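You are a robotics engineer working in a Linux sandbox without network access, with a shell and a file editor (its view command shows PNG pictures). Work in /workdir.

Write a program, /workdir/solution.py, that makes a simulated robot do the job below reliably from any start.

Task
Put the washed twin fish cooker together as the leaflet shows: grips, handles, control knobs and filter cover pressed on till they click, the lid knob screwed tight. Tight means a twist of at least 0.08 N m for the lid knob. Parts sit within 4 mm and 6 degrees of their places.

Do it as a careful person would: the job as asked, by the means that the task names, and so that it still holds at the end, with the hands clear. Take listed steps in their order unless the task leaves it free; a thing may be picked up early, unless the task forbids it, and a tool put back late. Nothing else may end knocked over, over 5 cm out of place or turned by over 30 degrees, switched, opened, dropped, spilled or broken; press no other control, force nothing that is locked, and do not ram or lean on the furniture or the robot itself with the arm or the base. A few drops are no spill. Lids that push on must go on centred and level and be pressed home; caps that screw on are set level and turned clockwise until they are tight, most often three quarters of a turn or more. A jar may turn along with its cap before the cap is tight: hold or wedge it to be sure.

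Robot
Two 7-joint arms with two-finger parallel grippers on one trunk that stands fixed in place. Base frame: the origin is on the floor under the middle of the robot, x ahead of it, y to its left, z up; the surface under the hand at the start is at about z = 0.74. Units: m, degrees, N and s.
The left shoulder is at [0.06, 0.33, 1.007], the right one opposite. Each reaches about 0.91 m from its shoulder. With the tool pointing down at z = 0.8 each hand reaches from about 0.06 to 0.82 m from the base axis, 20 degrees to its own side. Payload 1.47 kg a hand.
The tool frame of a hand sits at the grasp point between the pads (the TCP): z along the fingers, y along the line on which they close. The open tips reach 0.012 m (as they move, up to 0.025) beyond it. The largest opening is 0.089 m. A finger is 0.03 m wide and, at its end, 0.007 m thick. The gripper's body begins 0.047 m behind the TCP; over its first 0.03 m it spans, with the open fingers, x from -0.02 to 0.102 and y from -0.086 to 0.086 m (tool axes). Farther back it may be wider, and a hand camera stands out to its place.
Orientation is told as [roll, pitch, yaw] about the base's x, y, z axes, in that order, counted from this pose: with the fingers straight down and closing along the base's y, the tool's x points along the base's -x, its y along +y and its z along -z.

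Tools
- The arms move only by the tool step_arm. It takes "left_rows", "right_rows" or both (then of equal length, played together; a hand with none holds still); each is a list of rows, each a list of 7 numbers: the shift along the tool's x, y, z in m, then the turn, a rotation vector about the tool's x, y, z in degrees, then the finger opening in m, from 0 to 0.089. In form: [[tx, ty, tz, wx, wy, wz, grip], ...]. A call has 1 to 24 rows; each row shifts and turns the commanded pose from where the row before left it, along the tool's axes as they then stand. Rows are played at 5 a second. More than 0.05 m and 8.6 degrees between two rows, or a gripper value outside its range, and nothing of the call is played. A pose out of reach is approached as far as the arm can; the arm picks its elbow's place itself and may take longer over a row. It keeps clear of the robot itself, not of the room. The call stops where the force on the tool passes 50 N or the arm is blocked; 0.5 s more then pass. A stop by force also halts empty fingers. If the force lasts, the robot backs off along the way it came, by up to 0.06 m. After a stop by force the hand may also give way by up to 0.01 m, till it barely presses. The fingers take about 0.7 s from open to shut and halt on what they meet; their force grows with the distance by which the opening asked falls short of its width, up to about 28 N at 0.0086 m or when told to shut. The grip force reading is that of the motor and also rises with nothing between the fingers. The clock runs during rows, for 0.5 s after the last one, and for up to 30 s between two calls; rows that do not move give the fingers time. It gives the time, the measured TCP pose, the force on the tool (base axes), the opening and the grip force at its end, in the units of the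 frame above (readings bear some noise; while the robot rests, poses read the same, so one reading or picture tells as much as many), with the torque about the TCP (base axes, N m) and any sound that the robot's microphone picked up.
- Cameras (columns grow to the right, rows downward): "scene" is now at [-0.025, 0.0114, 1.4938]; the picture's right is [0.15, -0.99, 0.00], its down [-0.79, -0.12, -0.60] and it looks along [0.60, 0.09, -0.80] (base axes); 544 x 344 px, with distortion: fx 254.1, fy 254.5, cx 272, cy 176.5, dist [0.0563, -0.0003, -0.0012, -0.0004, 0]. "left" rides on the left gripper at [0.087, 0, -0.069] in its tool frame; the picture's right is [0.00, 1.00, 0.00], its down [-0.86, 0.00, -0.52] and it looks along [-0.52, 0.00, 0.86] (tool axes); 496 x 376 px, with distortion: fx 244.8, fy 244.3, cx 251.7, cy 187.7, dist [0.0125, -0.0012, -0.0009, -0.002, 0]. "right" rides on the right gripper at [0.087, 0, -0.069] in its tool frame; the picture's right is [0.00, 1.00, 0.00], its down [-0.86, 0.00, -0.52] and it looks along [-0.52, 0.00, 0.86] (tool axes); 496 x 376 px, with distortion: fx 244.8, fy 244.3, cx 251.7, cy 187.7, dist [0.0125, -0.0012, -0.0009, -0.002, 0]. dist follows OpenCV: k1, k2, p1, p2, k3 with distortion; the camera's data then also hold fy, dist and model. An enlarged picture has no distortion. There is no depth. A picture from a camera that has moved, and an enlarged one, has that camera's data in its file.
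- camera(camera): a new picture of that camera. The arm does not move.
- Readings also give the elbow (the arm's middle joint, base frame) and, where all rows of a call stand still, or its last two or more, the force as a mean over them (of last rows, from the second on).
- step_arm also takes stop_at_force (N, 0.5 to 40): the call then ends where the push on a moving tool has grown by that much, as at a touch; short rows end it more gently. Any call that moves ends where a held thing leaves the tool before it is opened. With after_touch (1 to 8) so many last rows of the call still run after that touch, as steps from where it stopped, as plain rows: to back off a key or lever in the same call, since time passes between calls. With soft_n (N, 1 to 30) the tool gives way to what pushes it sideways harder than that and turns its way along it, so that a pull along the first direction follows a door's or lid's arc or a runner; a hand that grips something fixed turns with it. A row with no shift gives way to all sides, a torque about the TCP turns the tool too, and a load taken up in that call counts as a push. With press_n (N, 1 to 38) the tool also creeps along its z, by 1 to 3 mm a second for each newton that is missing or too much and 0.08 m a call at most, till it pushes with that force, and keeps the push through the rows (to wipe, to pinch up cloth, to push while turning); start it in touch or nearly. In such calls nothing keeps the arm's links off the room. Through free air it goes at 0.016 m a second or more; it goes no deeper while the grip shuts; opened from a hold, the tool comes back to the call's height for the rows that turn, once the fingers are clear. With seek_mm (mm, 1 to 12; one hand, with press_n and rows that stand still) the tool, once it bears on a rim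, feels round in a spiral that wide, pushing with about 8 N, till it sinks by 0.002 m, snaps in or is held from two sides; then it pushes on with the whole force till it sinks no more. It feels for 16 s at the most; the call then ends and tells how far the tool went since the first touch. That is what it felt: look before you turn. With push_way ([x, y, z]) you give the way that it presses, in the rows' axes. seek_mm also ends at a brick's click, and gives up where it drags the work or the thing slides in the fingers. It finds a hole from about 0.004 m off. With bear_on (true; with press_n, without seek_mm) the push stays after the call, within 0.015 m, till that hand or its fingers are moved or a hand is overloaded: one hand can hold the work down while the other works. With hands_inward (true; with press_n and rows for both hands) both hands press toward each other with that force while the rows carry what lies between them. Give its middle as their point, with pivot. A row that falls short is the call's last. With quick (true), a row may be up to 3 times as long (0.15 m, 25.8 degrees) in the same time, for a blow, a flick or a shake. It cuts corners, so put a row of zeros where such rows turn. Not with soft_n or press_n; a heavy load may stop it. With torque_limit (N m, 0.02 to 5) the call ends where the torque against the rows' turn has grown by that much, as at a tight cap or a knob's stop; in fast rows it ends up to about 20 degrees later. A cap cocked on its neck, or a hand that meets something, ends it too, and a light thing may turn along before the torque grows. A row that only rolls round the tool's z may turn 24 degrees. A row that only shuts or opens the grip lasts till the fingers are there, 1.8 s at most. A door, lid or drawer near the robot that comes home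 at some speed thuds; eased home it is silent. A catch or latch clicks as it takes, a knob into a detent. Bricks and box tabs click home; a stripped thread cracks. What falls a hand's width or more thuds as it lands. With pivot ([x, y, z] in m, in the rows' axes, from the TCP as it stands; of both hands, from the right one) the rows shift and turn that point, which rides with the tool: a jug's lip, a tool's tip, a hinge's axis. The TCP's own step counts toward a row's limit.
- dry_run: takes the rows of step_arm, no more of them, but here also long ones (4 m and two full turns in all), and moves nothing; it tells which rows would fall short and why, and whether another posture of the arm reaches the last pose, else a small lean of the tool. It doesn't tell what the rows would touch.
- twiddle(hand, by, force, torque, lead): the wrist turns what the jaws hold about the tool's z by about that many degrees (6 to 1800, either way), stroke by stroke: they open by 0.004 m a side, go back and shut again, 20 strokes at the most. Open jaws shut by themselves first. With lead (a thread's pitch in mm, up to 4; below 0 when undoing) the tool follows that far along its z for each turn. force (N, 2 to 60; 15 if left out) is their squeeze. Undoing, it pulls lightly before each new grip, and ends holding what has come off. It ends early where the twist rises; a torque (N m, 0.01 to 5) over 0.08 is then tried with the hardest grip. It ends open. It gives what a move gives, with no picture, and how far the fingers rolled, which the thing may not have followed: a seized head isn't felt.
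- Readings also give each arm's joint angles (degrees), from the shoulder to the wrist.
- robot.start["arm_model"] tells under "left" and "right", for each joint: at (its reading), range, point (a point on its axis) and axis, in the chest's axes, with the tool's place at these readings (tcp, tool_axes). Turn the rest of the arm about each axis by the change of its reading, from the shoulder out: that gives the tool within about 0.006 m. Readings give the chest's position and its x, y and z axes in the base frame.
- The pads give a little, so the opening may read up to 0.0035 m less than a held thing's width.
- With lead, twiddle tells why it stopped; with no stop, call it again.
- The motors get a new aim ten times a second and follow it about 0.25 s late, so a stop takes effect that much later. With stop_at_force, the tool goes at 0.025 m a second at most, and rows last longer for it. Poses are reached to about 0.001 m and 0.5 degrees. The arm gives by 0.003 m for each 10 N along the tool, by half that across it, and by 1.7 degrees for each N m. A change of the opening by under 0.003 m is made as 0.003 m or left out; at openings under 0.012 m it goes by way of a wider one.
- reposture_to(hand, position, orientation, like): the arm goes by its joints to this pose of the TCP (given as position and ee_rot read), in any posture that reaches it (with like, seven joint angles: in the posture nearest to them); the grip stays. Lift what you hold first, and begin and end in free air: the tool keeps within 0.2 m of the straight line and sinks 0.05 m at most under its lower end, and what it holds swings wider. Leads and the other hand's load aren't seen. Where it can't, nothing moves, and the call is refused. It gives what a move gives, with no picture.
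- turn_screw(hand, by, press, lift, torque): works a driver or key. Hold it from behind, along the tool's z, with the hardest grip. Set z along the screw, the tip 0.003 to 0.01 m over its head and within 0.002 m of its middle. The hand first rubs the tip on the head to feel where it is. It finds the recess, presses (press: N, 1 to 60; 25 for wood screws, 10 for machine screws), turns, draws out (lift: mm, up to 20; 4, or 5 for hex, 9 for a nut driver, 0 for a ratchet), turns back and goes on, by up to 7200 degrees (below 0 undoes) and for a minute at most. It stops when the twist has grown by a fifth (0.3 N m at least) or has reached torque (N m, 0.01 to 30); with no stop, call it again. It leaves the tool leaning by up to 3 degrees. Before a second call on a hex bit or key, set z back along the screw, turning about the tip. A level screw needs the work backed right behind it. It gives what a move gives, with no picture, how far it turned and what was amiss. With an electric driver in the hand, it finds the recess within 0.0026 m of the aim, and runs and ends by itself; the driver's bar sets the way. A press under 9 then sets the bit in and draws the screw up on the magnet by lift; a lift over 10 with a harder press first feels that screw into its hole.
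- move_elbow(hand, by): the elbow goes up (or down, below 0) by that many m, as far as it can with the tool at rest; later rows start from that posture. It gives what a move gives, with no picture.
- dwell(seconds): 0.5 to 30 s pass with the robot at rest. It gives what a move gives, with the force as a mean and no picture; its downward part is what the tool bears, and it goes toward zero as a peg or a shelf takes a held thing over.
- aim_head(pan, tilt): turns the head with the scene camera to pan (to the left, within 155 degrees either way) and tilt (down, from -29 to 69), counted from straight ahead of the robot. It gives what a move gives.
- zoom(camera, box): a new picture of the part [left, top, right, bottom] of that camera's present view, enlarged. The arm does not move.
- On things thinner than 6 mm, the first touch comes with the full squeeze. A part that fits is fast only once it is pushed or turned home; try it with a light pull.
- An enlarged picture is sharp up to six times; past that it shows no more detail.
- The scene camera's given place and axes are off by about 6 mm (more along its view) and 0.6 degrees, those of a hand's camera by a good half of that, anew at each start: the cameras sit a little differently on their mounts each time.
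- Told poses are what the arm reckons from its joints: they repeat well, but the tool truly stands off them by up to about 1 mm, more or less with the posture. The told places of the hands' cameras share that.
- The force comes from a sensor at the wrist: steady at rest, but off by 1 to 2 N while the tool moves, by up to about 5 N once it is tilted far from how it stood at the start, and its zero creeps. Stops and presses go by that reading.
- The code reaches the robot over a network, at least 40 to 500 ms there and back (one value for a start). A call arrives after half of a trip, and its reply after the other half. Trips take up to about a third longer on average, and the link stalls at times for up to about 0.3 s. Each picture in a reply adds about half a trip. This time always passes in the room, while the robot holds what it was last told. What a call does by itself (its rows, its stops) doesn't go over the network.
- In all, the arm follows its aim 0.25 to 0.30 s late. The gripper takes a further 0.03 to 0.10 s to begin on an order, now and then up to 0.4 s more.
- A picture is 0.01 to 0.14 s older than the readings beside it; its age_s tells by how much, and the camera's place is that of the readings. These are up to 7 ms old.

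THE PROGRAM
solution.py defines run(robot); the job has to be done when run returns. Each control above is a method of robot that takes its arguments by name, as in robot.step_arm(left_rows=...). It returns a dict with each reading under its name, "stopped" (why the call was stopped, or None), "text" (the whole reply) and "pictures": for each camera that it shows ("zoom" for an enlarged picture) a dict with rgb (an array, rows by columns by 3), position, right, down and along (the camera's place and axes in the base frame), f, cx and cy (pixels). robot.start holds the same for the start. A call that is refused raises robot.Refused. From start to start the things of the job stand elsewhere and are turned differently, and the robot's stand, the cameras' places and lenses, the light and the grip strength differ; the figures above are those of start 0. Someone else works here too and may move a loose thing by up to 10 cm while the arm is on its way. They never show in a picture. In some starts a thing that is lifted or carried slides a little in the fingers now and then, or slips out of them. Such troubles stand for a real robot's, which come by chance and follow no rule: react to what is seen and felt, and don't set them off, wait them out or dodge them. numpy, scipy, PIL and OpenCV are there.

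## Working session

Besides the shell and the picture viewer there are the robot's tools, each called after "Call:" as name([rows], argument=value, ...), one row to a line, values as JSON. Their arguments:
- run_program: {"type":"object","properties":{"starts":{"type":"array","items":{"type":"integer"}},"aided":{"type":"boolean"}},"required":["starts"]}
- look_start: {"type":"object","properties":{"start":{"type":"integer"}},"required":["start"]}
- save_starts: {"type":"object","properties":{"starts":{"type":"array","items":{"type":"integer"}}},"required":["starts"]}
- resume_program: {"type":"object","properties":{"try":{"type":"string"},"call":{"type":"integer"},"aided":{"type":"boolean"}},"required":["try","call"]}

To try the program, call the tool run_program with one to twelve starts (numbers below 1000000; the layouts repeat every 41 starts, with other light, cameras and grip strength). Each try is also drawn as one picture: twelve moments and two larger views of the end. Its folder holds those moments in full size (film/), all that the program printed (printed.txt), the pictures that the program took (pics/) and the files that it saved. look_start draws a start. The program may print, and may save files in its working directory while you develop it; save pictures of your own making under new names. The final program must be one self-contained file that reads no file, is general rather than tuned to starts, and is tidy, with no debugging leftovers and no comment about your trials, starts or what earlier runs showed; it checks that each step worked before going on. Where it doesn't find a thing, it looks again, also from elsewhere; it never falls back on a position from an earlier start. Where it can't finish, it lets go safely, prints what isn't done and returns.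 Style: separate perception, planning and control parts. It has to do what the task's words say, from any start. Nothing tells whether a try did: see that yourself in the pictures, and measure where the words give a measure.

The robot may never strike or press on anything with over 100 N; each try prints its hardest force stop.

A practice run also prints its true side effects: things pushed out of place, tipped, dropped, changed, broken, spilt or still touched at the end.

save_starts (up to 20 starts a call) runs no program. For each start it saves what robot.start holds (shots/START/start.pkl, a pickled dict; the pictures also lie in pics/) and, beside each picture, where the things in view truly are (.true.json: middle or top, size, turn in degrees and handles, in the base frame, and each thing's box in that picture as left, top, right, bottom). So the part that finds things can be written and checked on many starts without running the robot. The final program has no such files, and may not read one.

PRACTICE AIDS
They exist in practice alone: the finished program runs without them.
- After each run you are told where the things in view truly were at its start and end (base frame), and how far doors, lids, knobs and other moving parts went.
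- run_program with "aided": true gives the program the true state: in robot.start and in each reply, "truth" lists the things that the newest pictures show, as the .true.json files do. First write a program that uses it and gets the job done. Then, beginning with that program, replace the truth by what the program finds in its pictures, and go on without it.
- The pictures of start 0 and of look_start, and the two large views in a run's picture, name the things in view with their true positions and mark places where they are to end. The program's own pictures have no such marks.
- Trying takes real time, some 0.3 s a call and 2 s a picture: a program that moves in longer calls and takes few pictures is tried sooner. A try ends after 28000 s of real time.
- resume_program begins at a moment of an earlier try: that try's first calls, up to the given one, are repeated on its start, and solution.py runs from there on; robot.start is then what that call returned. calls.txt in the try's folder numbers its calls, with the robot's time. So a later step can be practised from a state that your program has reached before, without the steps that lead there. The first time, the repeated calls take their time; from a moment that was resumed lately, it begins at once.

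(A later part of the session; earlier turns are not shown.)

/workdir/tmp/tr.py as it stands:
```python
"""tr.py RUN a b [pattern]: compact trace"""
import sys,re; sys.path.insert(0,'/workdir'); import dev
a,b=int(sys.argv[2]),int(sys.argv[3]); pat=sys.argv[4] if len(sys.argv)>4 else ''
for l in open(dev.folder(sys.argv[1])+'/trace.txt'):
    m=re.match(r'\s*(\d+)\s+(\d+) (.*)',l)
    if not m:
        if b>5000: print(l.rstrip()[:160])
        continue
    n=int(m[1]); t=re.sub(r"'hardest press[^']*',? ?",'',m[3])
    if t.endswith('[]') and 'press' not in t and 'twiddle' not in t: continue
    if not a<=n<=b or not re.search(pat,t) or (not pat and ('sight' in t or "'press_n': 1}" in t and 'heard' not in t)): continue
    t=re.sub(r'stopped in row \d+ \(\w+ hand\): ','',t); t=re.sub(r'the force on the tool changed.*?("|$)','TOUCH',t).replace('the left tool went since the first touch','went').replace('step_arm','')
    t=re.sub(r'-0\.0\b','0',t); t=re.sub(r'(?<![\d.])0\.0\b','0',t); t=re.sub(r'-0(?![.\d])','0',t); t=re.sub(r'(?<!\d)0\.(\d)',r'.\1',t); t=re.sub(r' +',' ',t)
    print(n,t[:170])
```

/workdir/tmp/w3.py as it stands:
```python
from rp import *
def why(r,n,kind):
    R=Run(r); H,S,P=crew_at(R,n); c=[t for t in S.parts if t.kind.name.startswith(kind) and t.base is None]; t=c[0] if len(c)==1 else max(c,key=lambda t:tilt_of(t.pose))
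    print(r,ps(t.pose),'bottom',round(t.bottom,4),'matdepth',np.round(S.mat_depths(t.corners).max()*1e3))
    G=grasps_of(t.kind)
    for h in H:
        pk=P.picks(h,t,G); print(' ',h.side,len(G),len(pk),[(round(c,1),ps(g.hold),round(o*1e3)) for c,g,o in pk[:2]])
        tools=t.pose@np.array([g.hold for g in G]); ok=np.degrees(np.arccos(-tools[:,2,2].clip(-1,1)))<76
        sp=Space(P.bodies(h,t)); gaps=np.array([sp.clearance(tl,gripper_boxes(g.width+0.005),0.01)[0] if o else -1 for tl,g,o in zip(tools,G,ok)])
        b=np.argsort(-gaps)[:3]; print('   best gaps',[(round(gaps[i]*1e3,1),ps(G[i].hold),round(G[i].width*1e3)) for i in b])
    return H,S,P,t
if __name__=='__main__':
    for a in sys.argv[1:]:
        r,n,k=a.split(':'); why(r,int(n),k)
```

```bash
cd /workdir; export OMP_NUM_THREADS=1 OPENBLAS_NUM_THREADS=1; python tmp/hs.py 039 2>&1 | cut -c1-260 | head -80
```

```text
168 n=17 true cover 370.3mm cover 75d | 
169 n=17 true guard 2.4mm pot 1d | 5@211:DROP 13@634:the grease filter doesn't go in 14@744:DROP 14@855:the charcoal filter doesn't go in
170 n=17 true guard 10.8mm char 3d | 5@218:H3/-1 11@522:DROP
171 n=7 true cup 2.1mm red 2d | 3@196:H6/-1 7@369:DROP 7@650:no hand can take the guard where it lies 7@743:the guard doesn't get to its seat
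172 n=3 true cup 1.8mm cup 0d | 3@156:DROP 3@203:DROP 3@262:the pot can't be found 3@385:the left hand was stopped in row 6 (left hand): the force on 3@442:the pot can't be found 3@445:the left hand was stopped in row 6 (left hand): the force on 3@503:the pot 
173 n=17 true guard 4.1mm whi 2d | 0@57:DROP 5@262:DROP 8@457:DROP 11@610:DROP 12@752:DROP 14@907:DROP 14@957:DROP
174 n=17 true cover 294.8mm cover 25d | 1@144:the fingers missed the side grip 1@232:the side grip doesn't click 2@325:the side grip met something on its way down 5@477:DROP 6@578:DROP 15@1109:DROP 15@1253:the lid knob doesn't go in
175 n=7 true gr2 279.6mm red 2d | 7@297:DROP 7@425:the fingers missed the guard
176 n=7 true pot 2.0mm whi 2d | 7@247:no hand can take the guard where it lies
177 n=17 true heat 2.4mm red 2d | 1@97:the side grip can't be found 14@602:DROP
178 n=17 true guard 10.6mm pot 1d | 0@55:DROP 0@133:the fingers missed the drip cup 7@504:DROP 10@684:DROP 10@781:DROP 11@928:DROP 13@1064:DROP
179 n=17 true h2 2.2mm whi 2d | 0@59:DROP 1@165:the side grip can't be found 7@390:DROP 13@692:DROP
```

```bash
cd /workdir; cat src/g_plan.py
```

```text
@dataclass
class Leg:
    """A stretch of a route: tool poses and postures, gone through by rows or in a swing of the joints."""
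    tools: np.ndarray
    joints: np.ndarray
    swing: bool = False


class Router:
    """Finds routes for a hand with a given opening and load, which is (boxes, pose in the tool's frame)."""

    MARGIN, TIGHT, ELBOW_MARGIN, SKIM, HEADROOM = 0.014, 0.002, 0.012, 0.018, 0.03
    SWING_HEIGHT, CEILING = 1.02, 1.16
    BENDS = np.vstack([(0, 0), circle(0.15, count=8), circle(0.32, count=8), circle(0.55, count=8)])

    def __init__(self, arm, space, opening, load=None):
        self.arm, self.space, self.boxes, self.load = arm, space, gripper_boxes(opening), load
        self.pivot = apply(load[1], corners(load[0])).mean((0, 1)) if load else np.zeros(3)

    def clearance(self, tools, enough):
        result = self.space.clearance(tools, self.boxes, enough)
        return np.minimum(result, self.space.clearance(tools @ self.load[1], self.load[0], enough)) if self.load else result

    def elbow_room(self, joints):
        return self.space.distance(self.arm.balls(joints)).min(1) - Arm.BALL

    def footing(self, joints):
        """The room that is left if the elbow strays: where the upper arm stands upright, rows may take it either way."""
        room = self.space.distance(self.arm.balls(joints)[:, :4]).min(1) - Arm.BALL
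        return (room - 0.12 * ramp(np.abs(joints[..., 1]), 16, 8)).min()

    def _passable(self, joints, start):
        """Whether the arm keeps its limits and its distance, or at least gets no nearer to anything than it is."""
        room = min(self.ELBOW_MARGIN, self.elbow_room(start)[0] - 2 * MM)
        return (self.arm.allows(joints) | ~self.arm.allows(start)).all() and self.elbow_room(joints).min() >= room

    def _glide(self, joints, tools, margin):
        if self.clearance(tools, max(margin, 0) + MM).min() < margin:
            return None
        postures = self.arm.track(joints, tools)
        arrives = gap(self.arm.tools(postures[-1])[0], tools[-1])[0] < 3 * MM
        safe = self._passable(postures, joints) and self.footing(postures) >= min(0, self.footing(joints) - 0.01)
        return Leg(tools, postures) if arrives and safe else None

    def _chain(self, joints, stretches):
        legs = []
        for tools, margin in stretches:
            leg = self._glide(legs[-1].joints[-1] if legs else joints, tools, margin)
            if leg is None:
                return None
            legs.append(leg)
        return legs

    def _margin_at(self, tool):
        return min(self.clearance(tool, self.MARGIN)[0] - 0.5 * MM, self.TIGHT)

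    def reachable(self, tools, *ends):
        spare = min(0.012, *self.arm.solve(np.array(ends))[1]) - 1e-4
        return self.arm.within_reach(tools, self.pivot, spare)

    def straight(self, joints, start, goal):
        tools = np.array([*self.reachable(between(start, goal), start, goal)[:-1], goal])
        return self._chain(joints, [(tools, min(self._margin_at(start), self._margin_at(goal)))])

    def _lift(self, start, goal, height, inset=0.0):
        """The tops over start and goal, and the stretches up from the one and down to the other.

        An inset moves the tops toward the robot's middle, away from the wall.
        """
        tops, ways = [], []
        for end in (start, goal):
            rise = max(height - end[2, 3], 0)
            knee = raised(end, min(rise, 0.07))
            tops.append(shifted(raised(end, rise), (0, -np.sign(end[1, 3]) * inset * (rise > 0.1), 0)))
            ways.append(np.array([end, *self.reachable([*between(end, knee), *between(knee, tops[-1])], start, goal)]))
        return tops, (ways[0][1:], self._margin_at(start)), (ways[1][::-1], self._margin_at(goal))

    def by_rows(self, joints, start, goal):
        """Up, across as low as it is safe, and down."""
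        for height in np.arange(min(max(start[2, 3] + 0.02, goal[2, 3]), self.CEILING - MM), self.CEILING, 0.015):
            tops, up, down = self._lift(start, goal, height)
            across = self.reachable(self.arm.arc(*tops), start, goal)
            if self.clearance(across, self.MARGIN).min() >= self.MARGIN:
                return self._chain(joints, [up, (across, self.TIGHT), down])
        return None

    def _courses(self, start, goal):
        """Bent ways across, first those that keep the load over the bare table and away from its edges."""
        tools = np.array([start, *self.arm.arc(start, goal, 40)])
        share = np.linspace(0, 1, len(tools))[:, None]
        shifts = np.array([3 * share * (1 - share) * ((1 - share) * a + share * b)
                           for a, b in itertools.product(self.BENDS, repeat=2)])
        points = (tools @ np.r_[self.pivot, 1])[:, :2] + shifts
        reach = np.linalg.norm(tools[:, :2, 3] + shifts - self.arm.shoulder[:2], axis=-1)
        below, about_it = (self.space.tops(points, margin + np.ptp(self.load[0]) / 3, self.SWING_HEIGHT) - MAT_TOP
                           for margin in (0.012, 0.085))
        risks = (1 + 8 * ramp(below, 0, 0.08) + 3 * ramp(about_it, 0.05, 0.15)
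                 + 20 * (self.space.tops(points, -0.05, TABLE_TOP) < TABLE_TOP - 0.01)
                 + 20 * (ramp(reach, 0.68, 0.76) + ramp(reach, 0.26, 0.19)))
        costs = ((risks[:, 1:] + risks[:, :-1]) * np.linalg.norm(np.diff(points, axis=1), axis=-1)).sum(1)
        for best in np.argsort(costs)[[0, 1, 3, 7, 15, 31]]:
            yield np.array([shifted(tool, (*shift, 0)) for tool, shift in zip(tools, shifts[best])])

    def _lowered(self, tools):
        """The poses as low as one can pass through them in turn, over their first and last one.

        A long load may sag in the fingers, so it gets headroom over tall things.
        """
        heights, lowest = np.arange(TABLE_TOP, self.CEILING, 0.005), []
        for tool in tools:
            column = np.array([raised(tool, height - tool[2, 3]) for height in heights])
            lowest.append(np.where(self.clearance(column, self.SKIM) < self.SKIM, self.CEILING, heights).min())
            hang = tool[2, 3] - apply(tool @ self.load[1], corners(self.load[0]))[..., 2].min()
            lowest[-1] += self.HEADROOM * (np.ptp(self.load[0]) > 0.1) * ramp(lowest[-1] - hang - TABLE_TOP, 0.04, 0.11)
        lowest[0], lowest[-1] = max(lowest[0], tools[0, 2, 3] + 0.01), max(lowest[-1], tools[-1, 2, 3] + 0.02)
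        along = np.r_[0, np.cumsum(np.linalg.norm(np.diff(tools[:, :2, 3], axis=0), axis=1))]
        heights = (lowest - 1.5 * np.maximum(np.abs(along - along[:, None]) - 0.015, 0)).max(1)
        return np.array([raised(tool, height - tool[2, 3]) for tool, height in zip(tools, heights)])

    def skimming(self, joints, start, goal):
        """A route on which the load would take least harm from a fall, or None."""
        for course in self._courses(start, goal) if np.linalg.norm((start - goal)[:2, 3]) > 0.06 else ():
            across = self._lowered(course)
            up, down = self._lift(start, goal, across[0, 2, 3])[1], self._lift(start, goal, across[-1, 2, 3])[2]
            legs = self._chain(joints, [up, (self.reachable(across, start, goal), self.MARGIN / 2), down])
            if legs:
                return legs
        return None

    def _swing(self, start, goal):
        joints = np.linspace(start, goal, int(np.abs(goal - start).max() / 4) + 2)
        tools = self.arm.tools(joints)
        gaps = self.clearance(tools, 2 * self.MARGIN)
        least = max(min(gaps[0], gaps[-1]) - 3 * MM, min(self.TIGHT, gaps[0] - MM))
        clear = gaps.min() >= least and self._passable(joints, start)
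        return Leg(tools, joints, True) if clear else None

    def by_swing(self, joints, start, goal):
        """Up, over by the joints, which sets the posture anew, and down."""
        for rise, inset in ((0, 0), (0, 0.12), (0.07, 0)):
            _, up, down = self._lift(start, goal, self.SWING_HEIGHT + rise, inset)
            first = self._chain(joints, [up])
            if first is None:
                continue
            risen = first[0].joints[-1]
            for swivel in self.arm.swivels:
                posture = self.arm.solve(down[0][0], swivel)[0][0]
                last = self.arm.allows(posture) and self.footing(posture) >= 0 and self._chain(posture, [down])
                if not last:
                    continue
                vias = [np.r_[via[:6], (risen[6] + posture[6]) / 2] for via in self.arm.vias]
                for stops in [[risen, posture]] + [[risen, via, posture] for via in vias]:
                    swings = [self._swing(a, b) for a, b in itertools.pairwise(stops)]
                    if all(swings):
                        swings[-1].tools[-1] = down[0][0]
                        return first + swings + last
        return None

    def route(self, joints, start, goal):
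        """The legs from start to goal, or None. The last leg comes down from above the goal."""
        distance, angle = gap(start, goal)
        sideways = np.linalg.norm((start - goal)[:2, 3])
        ways = [self.by_rows, self.by_swing] if self.load or distance < 0.1 else [self.by_swing, self.by_rows]
        if angle < 45 and sideways < 0.01 + 0.8 * abs(start[2, 3] - goal[2, 3]) and sideways < 0.08:
            ways.insert(0, self.straight)
        return next(filter(None, (way(joints, start, goal) for way in ways)), None)

    def detour(self, joints, start, goal):
        """A route that begins with a step out of a tight place, and if need be with a swing from there, or None."""
        ways = [-start[:3, 2], UP, *(np.r_[way, rise] for rise in (0.4, 0) for way in circle(1, count=8))]
        steps = (self._chain(joints, [(between(start, shifted(start, distance * unit(way)), 0.01), self._margin_at(start))])
                 for distance, way in itertools.product((0.03, 0.08), ways))
        steps = list(filter(None, steps))
        swings = (step + [self._swing(step[0].joints[-1], via)] for step in steps for via in self.arm.vias)
        for first in filter(all, itertools.chain(steps, swings)):
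            rest = self.route(first[-1].joints[-1], first[-1].tools[-1], goal)
            if rest:
                return first + rest
        return None


@dataclass(eq=False)
class Grasp:
    """The tool's pose in a thing's frame. Askew pads don't lie flat on its faces."""
    hold: np.ndarray
    width: float
    cost: float
    pinch: Pinch
    askew: bool

    @property
    def seated(self):
        """The hold when the thing is in its seat."""
        return rolled_holds(self)[-1] if self.pinch.slant else self.hold


@functools.cache
def grasps_of(kind):
    """All the ways to take a kind of thing by its pinches."""
    result, itself = [], Space([(kind.shape.boxes, np.eye(4))])
    for pinch in kind.pinches:
        frame = flat(*np.array(pinch.centre) * MM, pinch.yaw) @ pose(rotation=turn((1, 0, 0), pinch.slant + pinch.roll))
        xs, zs = np.meshgrid(np.linspace(-0.45, 0.45, 7) * pinch.length, np.linspace(-0.48, 0.48, 20) * pinch.height)
        pitches = (0, -15, 15, -30, 30) if pinch.slant else (-5, 5, *range(-180, 180, 10))
        for roll in (0,) if pinch.slant or pinch.length < 10 else (0, -12, 12):
            width = (pinch.width + pinch.height * np.sin(np.radians(abs(roll)))) * MM
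            found = []
            for pitch, flip in itertools.product(pitches, (0, 180)):
                sine, cosine = np.sin(np.radians(pitch)), np.cos(np.radians(pitch))
                aside, ahead = xs * cosine - zs * sine, -xs * sine - zs * cosine
                tool = frame @ pose(rotation=turn((0, 1, 0), pitch) @ turn((1, 0, 0), roll) @ turn(UP, flip)) @ DOWN
                askew = bool(pitch if pinch.slant else roll)
                for bite in [(7 - 15 * abs(sine)) / cosine] if pinch.slant else np.arange(-12, max(ahead.max() + 2, 7), 2):
                    covered = ((np.abs(aside) < 15) & (ahead < bite)).mean()
                    if covered > max(0.25, 4 / pinch.height):
                        cost = 3 * (1 - covered) + 1.5 * askew + 0.02 * np.hypot(*pinch.offset(kind.pinches[0])[:2])
                        found.append(Grasp(tool @ pose((0, 0, bite * MM - tip_reach(width))), width, cost, pinch, askew))
            gaps = itself.clearance([grasp.hold for grasp in found], gripper_boxes(width + 4 * MM), 2 * MM)
            result += [grasp for grasp, room in zip(found, gaps) if room > 1.2 * MM or pinch.slant]
    return result


def takes_beside(kind, grasp):
    """The grasps from the top that leave room for a given one and can stand the thing on the table, the best first."""
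    giving, result = Space([(gripper_boxes(grasp.width + play), grasp.hold) for play in (0, 0.012)]), []
    takes = [take for take in grasps_of(kind) if take.hold[2, 2] < -0.999 and take.width < 0.076
             and take.hold[2, 3] - tip_reach(take.width) > 1.5 * MM]
    for width in {take.width for take in takes}:
        group = [take for take in takes if take.width == width]
        gaps = [giving.clearance([take.hold for take in group], gripper_boxes(width + play), 4 * MM) for play in (0, 0.012)]
        result += itertools.compress(group, np.min(gaps, 0) > 2.5 * MM)
    return sorted(result, key=lambda take: take.cost)


def about_flange(grasp, angle):
    """A turn about the edge of the flange that a slanted pinch holds, which lowers the far side."""
    frame = flat(*np.array(grasp.pinch.centre) * MM, grasp.pinch.yaw)
    return about(apply(frame, np.array([0, 15.7, 16.6]) * MM), turn(frame[:3, 0], angle))


def rolled_holds(grasp):
    """The holds that the tool passes through as it rolls a slanted pinch upright."""
    return np.array([about_flange(grasp, angle) @ grasp.hold for angle in np.linspace(0, abs(grasp.pinch.slant), 6)])


@dataclass
class Transfer:
    """A plan to take a thing with a hand and to set it down in a place, or to pass it to the other hand."""
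    hand: object
    grasp: Grasp
    opening: float
    place: np.ndarray
    final: bool = False
    taken_by: Grasp = None


@dataclass
class Nudge:
    """A plan to push a thing into the open with the shut fingertips, which go straight from a start to an end."""
    hand: object
    start: np.ndarray
    end: np.ndarray


class Planner:
    """Chooses hands, grasps and places from what is known of the scene."""

    HOVER = 0.045
    BERTH = np.array([[-0.015], [0.015]])
    TRUNK = np.array([[(-0.2, -0.3, 0), (0.01, 0.3, 0.98)], [(-0.3, -0.06, 0.98), (-0.17, 0.06, 1.45)],
                      [(-0.2, -0.08, 1.45), (0, 0.08, 1.6)]])
    SHOULDER = np.array([[(-x, -y, low), (x, y, 0.07)]
                         for x, y, low in ((0.06, 0.06, -0.4), (0.115, 0.045, -0.1), (0.088, 0.088, -0.1), (0.045, 0.115, -0.1))])

    def __init__(self, scene, hands):
        self.scene, self.hands = scene, hands

    def other(self, hand):
        return self.hands[self.hands[0] is hand]

    def berth(self, hand, thing):
        """What to add to a thing's boxes: the helping hand keeps well off the cooker."""
< truncated lines 285-339 >
...ols[usable] @ pose((0, 0, -back)))[0] for back in (0, self.HOVER)]
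            room = np.min([around.distance(hand.arm.balls(joints)).min(1) for joints in postures], 0) - Arm.BALL
            costs[usable] += np.where(room > Router.ELBOW_MARGIN, ramp(room, 0.04, 0), np.inf)
        return costs, openings

    def picks(self, hand, thing, grasps):
        """The grasps that can take the thing where it lies, as (cost, grasp, opening), the best first."""
        costs, openings = self.rate(hand, thing, thing.pose, grasps)
        costs = costs + [grasp.cost + thing.failures(grasp) for grasp in grasps]
        return [(costs[i], grasps[i], openings[i]) for i in np.argsort(costs) if np.isfinite(costs[i])]

    def seatings(self, thing, step, seat):
        """The ways in which the assembling hand can set the thing on its seat, as (cost, grasp, place)."""
        grasps = [grasp for grasp in grasps_of(thing.kind) if not grasp.askew
                  and not grasp.pinch.offset(thing.kind.pinches[0]).any()
                  and (step.joint != SCREWS or grasp.hold[2, 2] < -0.999)]
        holds = [grasp.seated for grasp in grasps]
        hand, result = self.hands[0], []
        for yaw in np.arange(0, 360, max(thing.kind.period, 60)):
            place = raised(seat, step.drop * MM) @ flat(0, 0, 0, yaw)
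            costs = self.rate(hand, thing, place, grasps, step.hover, holds)[0]
            if thing.kind is POT:
                costs += self.rate(hand, thing, raised(place, step.hover), grasps, 0.07)[0] / 4
            result += [(cost, grasp, place) for cost, grasp in zip(costs, grasps) if np.isfinite(cost)]
        return sorted(result, key=lambda way: way[0] + way[1].cost)

    def regrip(self, things):
        """The best way for the assembling hand to grip one of the mounted things, as (thing, hold, opening), or None."""
        ways = []
        for thing in things:
            grasps = [grasp for grasp in grasps_of(thing.kind) if not grasp.askew]
            costs, openings = self.rate(self.hands[0], thing, thing.pose, grasps, holds=[grasp.seated for grasp in grasps])
            costs += [grasp.cost for grasp in grasps]
            best = costs.argmin()
            ways.append((costs[best], thing, grasps[best].seated, min(openings[best], grasps[best].width + 0.012)))
        cost, *way = min(ways, key=lambda way: way[0])
        return way if np.isfinite(cost) else None

    def can_carry(self, hand, thing, grasp, place):
        """Whether there are routes to the thing and, with it, on to the place."""
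        space, start = Space(self.bodies(hand, thing)), thing.pose @ grasp.hold
        router = Router(hand.arm, space, grasp.width, (thing.boxes, inverse(grasp.hold)))
        joints, goal = hand.joints, place @ grasp.hold
        if thing.base is not hand:
            hover = start @ pose((0, 0, -self.HOVER))
            legs = Router(hand.arm, Space(self.bodies(hand)), min(grasp.width + 0.022, WIDEST)).route(
                hand.arm.solve(hand.home)[0][0], hand.home, hover)
            if not legs:
                return False
            joints = hand.arm.track(legs[-1].joints[-1], between(hover, start))[-1]
        return bool(router.route(joints, start, goal) or router.skimming(joints, start, goal))

    def direct(self, thing, step, seatings, choosy):
        """A transfer by the assembling hand from where the thing lies to its seat. A choosy one shuns awkward grasps."""
        hand, limit = self.hands[0], 1.5 * seatings[0][0] + seatings[0][1].cost + (3 if choosy else np.inf)
        picks = {grasp: (cost, opening) for cost, grasp, opening in self.picks(hand, thing, list({way[1]: 0 for way in seatings}))}
        ways = [(picks[grasp][0] + 1.5 * cost, grasp, place) for cost, grasp, place in seatings if grasp in picks]
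        for cost, grasp, place in sorted(ways, key=lambda way: way[0])[:12]:
            if cost < limit and self.can_carry(hand, thing, grasp, raised(place, step.hover)):
                return Transfer(hand, grasp, picks[grasp][1], place, final=True)
        return None

    def spots(self, hand, thing, rest):
        """Free places on the table within the reach of this hand and the assembling one, the best first."""
        reaches = [self.hands[0].arm.shoulder[:2], hand.arm.shoulder[:2]]
        grid = [point for point in itertools.product(np.arange(0.2, 0.8, 0.025), np.arange(-0.4, 0.9, 0.025))
                if all(0.24 < np.linalg.norm(point - shoulder) < 0.75 for shoulder in reaches)]
        places = np.array([flat(x, y, MAT_TOP, yaw) for x, y in grid for yaw in range(0, 360, 30)])
        points = apply(rest, corners(thing.boxes).reshape(-1, 3))
        column = np.array([[points.min(0), points.max(0) + 0.1 * UP]])
        room = self.standing_things(hand, thing).clearance(places, column, 0.05)
        feet = corners(column)[0, ::2] @ places[:, :3, :3].transpose(0, 2, 1) + places[:, None, :3, 3]
        free = (room > 0.012) & self.scene.on_table(0.5 * (feet + feet.mean(1, keepdims=True)), 0.025).all(1)
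        places, room, feet = places[free], room[free], feet[free]
        if not len(places):
            return places
        depths = self.scene.mat_depths(np.linspace(feet, feet[:, (1, 3, 0, 2)], 6))
        even = (depths.min((0, 2)) > 0.01) | (depths.max((0, 2)) < -0.01)
        places[:, 2, 3] = np.where(depths.max((0, 2)) > 0, MAT_TOP, TABLE_TOP)
        places = places @ rest
        costs = (3 * np.linalg.norm(places[:, :2, 3] - thing.middle[:2], axis=1) + 2 * ramp(room, 0.05, 0.01)
                 + ~even * 0.15 / np.ptp(column[..., :2]) - 0.08 * (places[:, :3, :3] * thing.pose[:3, :3]).sum((1, 2))
                 + sum(~self.scene.on_table(feet, margin).all(1) for margin in (-0.015, 0.015, 0.05))
                 + sum(3 * ramp(np.linalg.norm(places[:, :2, 3] - shoulder, axis=1), 0.58, 0.75) for shoulder in reaches))
        return places[np.argsort(costs)]

    def staging(self, hand, thing, picks, rest, onward, leads_on=lambda: True):
        """A transfer that lays the thing down in the given rest where the assembling hand has an onward grasp."""
        picks = [pick for pick in picks if (rest @ pick[1].hold)[2, 2] < -0.3][:80]
        grasps, tried = [pick[1] for pick in picks], []
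        for place in self.spots(hand, thing, rest)[:800] if picks else ():
            if len(tried) > 30 or any(alike(place, other, 0.03, 20) for other in tried):
                continue
            costs = self.rate(hand, thing, place, grasps)[0] + [pick[0] for pick in picks]
            if not np.isfinite(costs.min()) or self.rate(self.hands[0], thing, place, onward)[0].min() > 2.5:
                continue
            _, grasp, opening = picks[costs.argmin()]
            if self.can_carry(hand, thing, grasp, raised(place, 0.02)):
                with thing.supposed_at(place):
                    if leads_on():
                        return Transfer(hand, grasp, opening, place)
            tried.append(place)
        return None

    def standing(self, hand, thing, picks, step, seatings):
        """A transfer that stands the thing upright where the assembling hand can take it to its seat."""
        onward = [grasp for grasp in {way[1]: 0 for way in seatings}
                  if apply(grasp.hold, corners(gripper_boxes(grasp.width)))[..., 2].min() > 1.2 * MM]
        return self.staging(hand, thing, picks, np.eye(4), onward[:30], lambda: self.direct(thing, step, seatings, True))

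    def shifting(self, hand, thing, picks):
        """A transfer that lays a leaning or toppled thing down as it is, where it can be taken from its top."""
        rest = pose(-UP * (corners(thing.boxes) @ thing.pose[2, :3]).min(), thing.pose[:3, :3])
        onward = [grasp for grasp in grasps_of(thing.kind) if grasp.hold[2, 2] < -0.75 and (rest @ grasp.hold)[2, 2] < -0.7]
        return self.staging(hand, thing, picks, rest, onward) if onward and tilt_of(rest) > 5 else None

    def passing(self, giver, thing, picks):
        """A transfer that holds an overturned thing out to the other hand, which takes it from its top."""
        taker = self.other(giver)
        across = unit(taker.arm.shoulder - giver.arm.shoulder)
        meeting = (giver.arm.shoulder + taker.arm.shoulder) / 2 + (0.42, 0, 0.07)
        pairs = [(cost + take.cost, grasp, opening, take) for cost, grasp, opening in picks[:200]
                 for take in takes_beside(thing.kind, grasp)[:3]]
        for _, grasp, opening, take in sorted(pairs, key=lambda pair: pair[0])[:40]:
            line = unit(grasp.hold[:3, 2] - take.hold[:3, 2])
            for spin in range(0, 360, 30):
                place = pose(meeting, turn(across, spin) @ Rotation.align_vectors([across], [line])[0].as_matrix())
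                if all(self.can_pose(hand, thing, place @ hold @ pose((0, 0, -back)))
                       for hand, hold in ((giver, grasp.hold), (taker, take.hold)) for back in (0, 0.1)):
                    if self.can_carry(giver, thing, grasp, place):
                        return Transfer(giver, grasp, opening, place, taken_by=take)
        return None

    def can_pose(self, hand, thing, tool):
        joints, slack = hand.arm.solve(tool)
        router = Router(hand.arm, Space(self.bodies(hand, thing)), WIDEST)
        return (slack[0] > 0.02 and hand.arm.allows(joints)[0] and abs(joints[0, 6]) < 130
                and router.clearance(tool, 0.03)[0] > 0.025 and router.elbow_room(joints)[0] > 0.025)

    def slides(self, thing):
        """How the thing can slide on what it lies on, as (heading, length, place), first to where it is open all round."""
        around, standing, result = self.scene.space(thing), self.standing_things(self.hands[0], thing), []
        floor = max(around.tops(thing.middle[None], 0, thing.bottom + 4 * MM)[0].clip(None, thing.bottom + 8 * MM), TABLE_TOP)
        level, lengths = thing.grounded(thing.kind.at_rest(thing.pose), floor), np.arange(0, 0.15, 0.01)
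        for yaw in heading(level[:, np.abs(level[2, :3]).argmin()]) + np.arange(0, 360, 15):
            places = np.array([shifted(level, length * turn(UP, yaw)[:, 0]) for length in lengths])
            points = np.array([apply(place, corners(thing.hull)[0]) for place in places])
            depths = self.scene.mat_depths(points)
            room = np.minimum(standing.clearance(pose(4 * MM * UP) @ places, thing.boxes, 2 * MM),
                              np.where(floor < MAT_TOP - MM, -depths.max(1), 1))
            borne = around.tops(points, 0, floor + 0.01).min(1) > floor - 0.01
            free = np.cumprod((room > np.maximum.accumulate(room) - 1.5 * MM) & borne)
            for i in np.flatnonzero(free * self.scene.on_table(points, 0.02).all(1))[3::2]:
                column = np.array([[points[i].min(0), points[i].max(0) + 0.1 * UP]])
                cost = (3 * ramp(standing.clearance(np.eye(4), column, 0.1)[0], 0.1, 0) + 5 * lengths[i]
                        + (depths[i].min() < 5 * MM) * ramp(depths[i].max(), -0.025, 0))
                result.append((cost, yaw, lengths[i], places[i]))
        return [slide for _, *slide in sorted(result, key=lambda slide: slide[0])]

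    def pushing(self, hand, thing, yaw, length, floor):
        """A way for a hand to push the thing that far along a heading, on a floor at that height, or None."""
        way, boxes, itself = turn(UP, yaw)[:, 0], gripper_boxes(0), Space([(thing.boxes, thing.pose)])
        lying = Space([(thing.boxes, thing.grounded(thing.kind.at_rest(thing.pose), floor))])
        router = Router(hand.arm, Space(self.bodies(hand, thing)), 0)
        leans = [turn((*axis, 0), lean) for lean in (0, 20, 40) for axis in circle(1, count=8 if lean else 1)]
        for lean, rise, spin in itertools.product(leans, (3 * MM, 0.011), (90, 270, 0, 180)):
            tool = pose(rotation=turn(UP, yaw) @ lean @ turn(UP, spin)) @ DOWN
            tips = apply(tool, corners(boxes[:2]).reshape(-1, 3))
            tool = shifted(tool, (*thing.middle[:2], floor + rise) - tips[tips[:, 2] < tips[:, 2].min() + MM].mean(0))
            line = np.array([shifted(tool, -back * way) for back in np.arange(0, np.ptp(thing.boxes) + 0.03, 2 * MM)])
            gaps = itself.clearance(line, boxes, 6 * MM)
            if max(gaps.min(), lying.clearance(line, boxes, MM).min()) > -3 * MM or gaps[-1] < 3 * MM:
                continue
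            start = line[np.flatnonzero(gaps < 3 * MM)[-1] + 1]
            end = shifted(start, (length + 4 * MM) * way)
            way_in = between(raised(start, self.HOVER), start)
            path = np.array([raised(start, self.HOVER), *way_in, *between(start, end, 0.01), raised(end, self.HOVER)])
            joints, slacks = hand.arm.solve(path)
            if (min(router.clearance(path, 3 * MM).min(), itself.clearance(way_in, boxes, 3 * MM).min()) > 2 * MM
                    and hand.arm.allows(joints).all() and slacks.min() > 0.01 and np.abs(joints[:, 6]).max() < 150
                    and router.elbow_room(joints).min() > Router.ELBOW_MARGIN
                    and router.route(hand.arm.solve(hand.home)[0][0], hand.home, path[0])):
                return Nudge(hand, start, end)
        return None

    def nudging(self, thing):
        """A push that takes the thing to where a hand can grip it, or None."""
        barred = []
        for yaw, length, place in self.slides(thing):
            with thing.supposed_at(place):
                if barred.count(yaw) > 2 or not any(self.picks(hand, thing, grasps_of(thing.kind)) for hand in self.hands):
                    continue
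            for hand in self.hands:
                if plan := self.pushing(hand, thing, yaw, length, thing.lowest(place)):
                    return plan
            barred.append(yaw)
        return None

    def transfer(self, thing, step, seat, choosy):
        """The next transfer that brings the thing to its seat, or nearer to it. If there is none, a nudge."""
        seatings = self.seatings(thing, step, seat)
        if not seatings:
            raise Setback(f"the seat of the {thing.kind.name} is out of reach")
        choosy = choosy and not thing.kind.stand
        plan = None if choosy and tilt_of(thing.pose) > 5 else self.direct(thing, step, seatings, choosy)
        if plan:
            return plan
        options = [(hand, picks) for hand in self.hands if (picks := self.picks(hand, thing, grasps_of(thing.kind)))]
        options.sort(key=lambda option: option[1][0][0])
        for hand, picks in options:
            plan = plan or self.standing(hand, thing, picks, step, seatings)
        plan = plan or self.direct(thing, step, seatings, False)
        for way, (hand, picks) in itertools.product((self.shifting, self.passing), options):
            plan = plan or way(hand, thing, picks)
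        plan = plan or self.nudging(thing)
        if plan is None:
            raise Setback(f"no hand can take the {thing.kind.name} where it lies")
        return plan
```

```bash
cd /workdir; export OMP_NUM_THREADS=1 OPENBLAS_NUM_THREADS=1; python tmp/tr.py 039_start176 235 260 | cut -c1-240 | head -60; cat tmp/w4.py | head -60
```

```text
235  point (0 0 0)[0 0 0] (.3 .1 1.6)[0 0 1.0] ERR(-1 0 0)y0t0/0
236  > {'press_n': 24} (711.6 131.6 929.4) F [5.7, -1.9, 20.6] w 29.5 ['heard: snap']
247  gauge housing .48 (-.1 .2 0)[0 0 .1]ERR(2 0 1)y0t0/0
247  gauge pot .86 (.2 .2 0)[0 0 -.1]ERR(0 0 0)y0t0/0 due (1.0 .2 0)[0 0 .1]
247  gauge heater .50 (.8 2.9 0)[0 0 -.5]ERR(0 4 0)y0t0/0 due (-3.4 .6 0)[0 0 -.5]
247  gauge white knob .80 (.1 -1.5 0)[0 0 2.8]ERR(1 1 0)y0t0/0 due (-1.1 .3 0)[0 0 2.3]
247 STEP 7 guard real 872s
247  skim None 2.8s
247  skim None 2.3s
247  skim None 2.2s
247  skim None 2.2s
247  skim None 3.7s
247  skim None 3.8s
247  skim None 4.3s
247  skim None 5.0s
247  skim None 3.8s
247  skim None 2.5s
247  skim None 2.7s
247  skim None 1.8s
247  skim None 2.4s
247  skim None 1.8s
247  skim None 1.4s
247  skim None 1.8s
247  skim None 1.9s
247  skim None 1.6s
247  skim None 1.9s
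247  skim None 3.0s
247  skim None 1.0s
247  skim None 1.6s
247  skim None 1.9s
247  skim None 2.1s
247  skim None 2.4s
247  skim None 2.1s
247  skim None 2.2s
247  skim None 2.1s
247  skim None 1.6s
247  skim None 1.8s
247  skim None 1.9s
247 SETBACK no hand can take the guard where it lies
251  gauge housing .46 (0 -.2 0)[0 0 -.1]ERR(2 0 0)y0t0/0
251  gauge pot .86 (-.1 .1 0)[0 0 0]ERR(0 0 0)y0t0/0 due (.9 .1 0)[0 0 .1]
from w3 import *
ims=[]
for a in sys.argv[1:]:
    r,n,k=a.split(':'); n=int(n); H,S,P,t=why(r,n,k); R=Run(r)
    tag,m,vs,sn=[l for l in R.looks if l[1]<=n and l[0].startswith('hunt')][-1]; R.scene(sn)
    V=[R.view(v[0]) for v in vs]; V=[v for v in V if v.whole][:2]
    ims+=[crop(v,S.parts,t,400,0.12) for v in V]
tile(ims,2)
```

```bash
cd /workdir; sed -n 282,342p src/g_plan.py; cat tmp/w3.py; cat tmp/rp.py
```

```text
    def berth(self, hand, thing):
        """What to add to a thing's boxes: the helping hand keeps well off the cooker."""
        return self.BERTH * (hand is not self.hands[0] and thing.stack[0].kind is HOUSING)

    def bodies(self, hand, without=None, parked=True):
        """What is in a hand's way, with the other arm parked or as it is."""
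        result = [(thing.boxes + self.berth(hand, thing), thing.pose)
                  for thing in self.scene.parts + self.scene.fixtures if not thing.borne_by([without])]
        result += [(self.SHOULDER, pose(each.arm.shoulder)) for each in self.hands]
        other = self.other(hand)
        joints = other.arm.solve(other.home)[0] if parked else other.joints
        return result + [(self.TRUNK, np.eye(4)), *other.arm.bodies(joints, other.width)]

    def standing_things(self, hand, without):
        """What rises over the mats."""
        return Space([(thing.boxes + self.berth(hand, thing) / 2, thing.pose) for thing in self.scene.parts + self.scene.fixtures
                      if not thing.borne_by([without]) and thing.corners[:, 2].max() > MAT_TOP + 4 * MM])

    def router(self, hand):
        load = hand.load and (hand.load.boxes, hand.load.offset)
        return Router(hand.arm, Space(self.bodies(hand, hand.load, False)), hand.width, load)

    def rate(self, hand, thing, place, grasps, rise=0.01, holds=None):
        """What each grasp costs with the thing in a place (inf if it won't do), and the best opening for it."""
        tools = place @ np.reshape([grasp.hold for grasp in grasps] if holds is None else holds, (-1, 4, 4))
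        costs, openings = np.full(len(grasps), np.inf), np.zeros(len(grasps))
        tilts = np.degrees(np.arccos(np.clip(-tools[:, 2, 2], -1, 1)))
        usable = np.flatnonzero(tilts < 76)
        if not len(usable):
            return costs, openings
        lifted = tools[usable].copy()
        lifted[:, 2, 3] += rise
        joints, slacks = hand.arm.solve(lifted)
        costs[usable] = np.where(hand.arm.allows(joints) & (slacks > 3 * MM), (tilts[usable] / 30) ** 2
                                 + ramp(slacks, 0.02, 0) + 1.5 * ramp(np.abs(joints[:, 6]), 120, 167), np.inf)
        bodies = self.bodies(hand, thing)
        around, with_thing = Space(bodies), Space(bodies + [(thing.boxes, place)])
        widths = np.array([grasp.width for grasp in grasps])
        for width in set(widths):
            group = np.flatnonzero(np.isfinite(costs) & (widths == width))
            if len(group):
                shut = around.clearance(tools[group], gripper_boxes(width), 3 * MM)
                costs[group] += np.where(shut > 1.2 * MM, ramp(shut, 3 * MM, 0) * 2, np.inf)
            group = group[np.isfinite(costs[group])]
            if len(group):
                choices = np.unique(np.minimum(width + np.array([5, 8, 13, 22]) * MM, WIDEST))
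                way_in = tools[group, None] @ np.array([pose((0, 0, -back)) for back in (0, 0.02, *[self.HOVER] * 3)])
                way_in[..., 2, 3] += (0, 0, 0, 0.035, 0.08)
                gaps = np.array([with_thing.clearance(way_in, gripper_boxes(opening), 6 * MM).reshape(-1, 5).min(1)
                                 for opening in choices])
                best = (np.minimum(gaps, 3 * MM) + 0.3 * gaps + 0.01 * choices[:, None]).argmax(0)
                room, openings[group] = gaps[best, np.arange(len(group))], choices[best]
                costs[group] += np.where(room > 1.2 * MM, ramp(room, 3 * MM, 0) * 2
                                         + ramp(openings[group] - width, 13 * MM, 3 * MM), np.inf)
        usable = np.flatnonzero(np.isfinite(costs))
        if len(usable):
            postures = [hand.arm.solve(tools[usable] @ pose((0, 0, -back)))[0] for back in (0, self.HOVER)]
            room = np.min([around.distance(hand.arm.balls(joints)).min(1) for joints in postures], 0) - Arm.BALL
            costs[usable] += np.where(room > Router.ELBOW_MARGIN, ramp(room, 0.04, 0), np.inf)
        return costs, openings
from rp import *
def why(r,n,kind):
    R=Run(r); H,S,P=crew_at(R,n); c=[t for t in S.parts if t.kind.name.startswith(kind) and t.base is None]; t=c[0] if len(c)==1 else max(c,key=lambda t:tilt_of(t.pose))
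    print(r,ps(t.pose),'bottom',round(t.bottom,4),'matdepth',np.round(S.mat_depths(t.corners).max()*1e3))
    G=grasps_of(t.kind)
    for h in H:
        pk=P.picks(h,t,G); print(' ',h.side,len(G),len(pk),[(round(c,1),ps(g.hold),round(o*1e3)) for c,g,o in pk[:2]])
        tools=t.pose@np.array([g.hold for g in G]); ok=np.degrees(np.arccos(-tools[:,2,2].clip(-1,1)))<76
        sp=Space(P.bodies(h,t)); gaps=np.array([sp.clearance(tl,gripper_boxes(g.width+0.005),0.01)[0] if o else -1 for tl,g,o in zip(tools,G,ok)])
        b=np.argsort(-gaps)[:3]; print('   best gaps',[(round(gaps[i]*1e3,1),ps(G[i].hold),round(G[i].width*1e3)) for i in b])
    return H,S,P,t
if __name__=='__main__':
    for a in sys.argv[1:]:
        r,n,k=a.split(':'); why(r,int(n),k)
"""replay helpers: views of a run by call number, snapshots, overlays"""
import sys,time,json,glob,pickle; sys.path.insert(0,'/workdir'); sys.path.insert(0,'/workdir/tmp')
import dev
exec(dev.source('h'))
KINDS={k.name:k for k in PARTS+[TABLE,WIDE_MAT,NARROW_MAT,LEAFLET,WALL,UNSEEN,STAND]}
TN={'housing':'fish cooker housing','pot':'enamel oil pot','heater':'heater unit','guard':'element guard','basket':'small fry basket','lid':'fish cooker lid','red knob':'red heat knob','white knob':'white timer knob','handle':'basket handle'}
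def tool_of(st,h): return pose(st[h+'_position'],Rotation.from_euler('xyz',st[h+'_ee_rot'],degrees=True).as_matrix())@DOWN
def mmv(v,d=1): return '('+' '.join(f'{x/MM:.{d}f}' for x in v)+')'
def ps(p,d=0): return f"{mmv(p[:3,3],d)}y{yaw_of(p):.{d}f}t{tilt_of(p):.{d}f}"
def dv(a,b,frame=None):
    d=difference(a,b); R=np.eye(3) if frame is None else frame[:3,:3].T
    return mmv(R@d[:3])+'['+' '.join(f'{x:.1f}' for x in np.degrees(R@d[3:]))+']'
def start_truth(n):
    out=[]
    for f in sorted(glob.glob(f'/workdir/shots/{n%41}/pics/*.true.json')): out+=json.load(open(f))['things']
    return out
def terr(th,truth,num=False):
    c=[t for t in truth if t['name']==TN.get(th.kind.name,th.kind.name)]
    if not c: return None if num else ''
    b=th.boxes; m=apply(th.pose,(b[:,0].min(0)+b[:,1].max(0))/2)
    t=min(c,key=lambda t:np.linalg.norm(m-t['centre']))
    if num: return np.r_[(m-t['centre'])/MM,wrapped(yaw_of(th.pose)-t['yaw'],max(th.kind.period,1)),tilt_of(th.pose)-t['tilt']]
    return f"ERR{mmv(m-t['centre'],1)}y{wrapped(yaw_of(th.pose)-t['yaw'],max(th.kind.period,1)):.1f}t{tilt_of(th.pose):.0f}/{t['tilt']}"
class Run:
    def __init__(s,run,origin=None):
        s.dir=dev.folder(run); s.C=dev.calls(run,False); s.start=int(s.dir.split('start')[-1].split('_')[0])
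        st=(dev.calls(origin,False) if origin else s.C)[0][2]; P={k:s.dec(p) for k,p in st['pictures'].items()}
        s.cams={h:Camera(P[h],tool_of(st,h)) for h in('left','right')}; s.first=P; s.looks=[]
        for c in s.cams.values(): c.told=c.pose
        try:
            with open(s.dir+'/looks.pkl','rb') as f:
                while True: s.looks.append(pickle.load(f))
        except (EOFError,FileNotFoundError): pass
    def dec(s,p): return {**p,'rgb':cv2.imdecode(p['png'],1)}
    def readings(s,n):
        while 'left_position' not in s.C[n][2]: n-=1
        return s.C[n][2]
    def truth(s,n):
        t=s.C[n][2].get('truth') or []
        return t.get('things',[]) if isinstance(t,dict) else t
    def pics(s,a=0,b=10**9,side=None): return [n for n,(k,kw,r) in enumerate(s.C) if k in('camera','zoom') and a<=n<=b and kw['camera']!='scene' and side in(None,kw['camera'])]
    def view(s,n):
        k,kw,r=s.C[n]; h=kw['camera']; p=s.dec(list(r['pictures'].values())[0])
        if h=='scene': return View(p,Camera(p,np.eye(4)),np.eye(4))
        cam=s.cams[h]; T=tool_of(s.readings(n),h); w=s.readings(n)[h+'_gripper_width']
        v=View(p,cam,T,[(gripper_boxes(w)[:9]+np.array([[-2],[2]])*MM,T)]); v.n=n; v.side=h; v.width=w; return v
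    def state(s,k): return pickle.load(open(f'{s.dir}/state_{k}.pkl','rb'))
    def scene(s,sn,mounts=True):
        al=[Thing(KINDS[n],p) for n,p,b,st in sn['things']]
        for t,(n,p,b,st) in zip(al,sn['things']): t.seat=st; t.attach(None if b is None else al[b])
        sc=Scene(); sc.parts,sc.fixtures=al[:sn['n']],al[sn['n']:]
        if mounts:
            for h,m in zip(('left','right'),sn['mounts']): s.cams[h].pose=m
        return sc
    def look(s,n): return [l for l in s.looks if l[1]<=n][-1]
def overlay(view,things,scale=1,gamma=0.7,reach=1.0,only=None,dot=5):
    im=((view.rgb[...,::-1]/255.)**gamma*255).astype('u1')
    if scale!=1: im=cv2.resize(im,None,fx=scale,fy=scale,interpolation=cv2.INTER_CUBIC)
    im=np.ascontiguousarray(im)
    for t in only or things:
        e=Edges(t,view,things)
        if len(e.local)<1: continue
        pts,g,o,tr=e.measure(reach*MM)
        for p,k in zip(view.project(pts)[0],tr):
            q=(p+0.5)*scale-0.5; cv2.circle(im,(int(q[0]*8),int(q[1]*8)),dot,(0,255,0) if k>0.3 else (0,0,255),-1,cv2.LINE_AA,3)
    return im
def tile(ims,cols,name='tmp/m.png'):
    h=max(i.shape[0] for i in ims); w=max(i.shape[1] for i in ims); rows=-(-len(ims)//cols); out=np.zeros((rows*h,cols*w,3),'u1')
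    for k,i in enumerate(ims): out[k//cols*h:k//cols*h+i.shape[0],k%cols*w:k%cols*w+i.shape[1]]=i
    cv2.imwrite('/workdir/'+name,out)
def crop(view,things,thing,px=220,size=None,only=None,plain=False):
    p,d=view.project(thing.middle); r=max(12,(size or np.ptp(thing.corners,axis=0).max()*0.9)*view.f/d); k=px/(2*r)
    v=overlay(view,things,k,only=only or [thing],dot=6) if not plain else cv2.resize(((view.rgb[...,::-1]/255.)**0.7*255).astype('u1'),None,fx=k,fy=k,interpolation=cv2.INTER_CUBIC)
    v=cv2.copyMakeBorder(v,px,px,px,px,0); c=((p+0.5)*k+px).astype(int).clip(px//2,np.array(v.shape[1::-1])-px//2-1)
    return v[c[1]-px//2:c[1]+px//2,c[0]-px//2:c[0]+px//2].copy()
def survey_views(R):
    end=[int(l.split()[0]) for l in open(R.dir+'/trace.txt') if 'mount left' in l][0]
    return [R.view(n) for n in R.pics(0,end)]
def first_state(R): return R.state(0 if glob.glob(R.dir+'/state_0.pkl') else 'end')
class FakeLink:
    def __init__(s,R): s.readings={**R.C[0][2],'pictures':R.first}
def crew_at(R,n,sn=None):
    """hands, scene and planner as they were after call n"""
    L=FakeLink(R); H=[Hand(L,'left',(0,15,-15),(0.41,0.29,0.15),20),Hand(L,'right',*RIGHT)]
    L.readings=R.readings(n); sn=sn or R.look(n)[3]; S=R.scene(sn)
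    for h,m in zip(H,sn['mounts']): h.camera.pose=m
    return H,S,Planner(S,H)
RIGHT=((30,44,17),(0.44,0.09,0.55),90)
```

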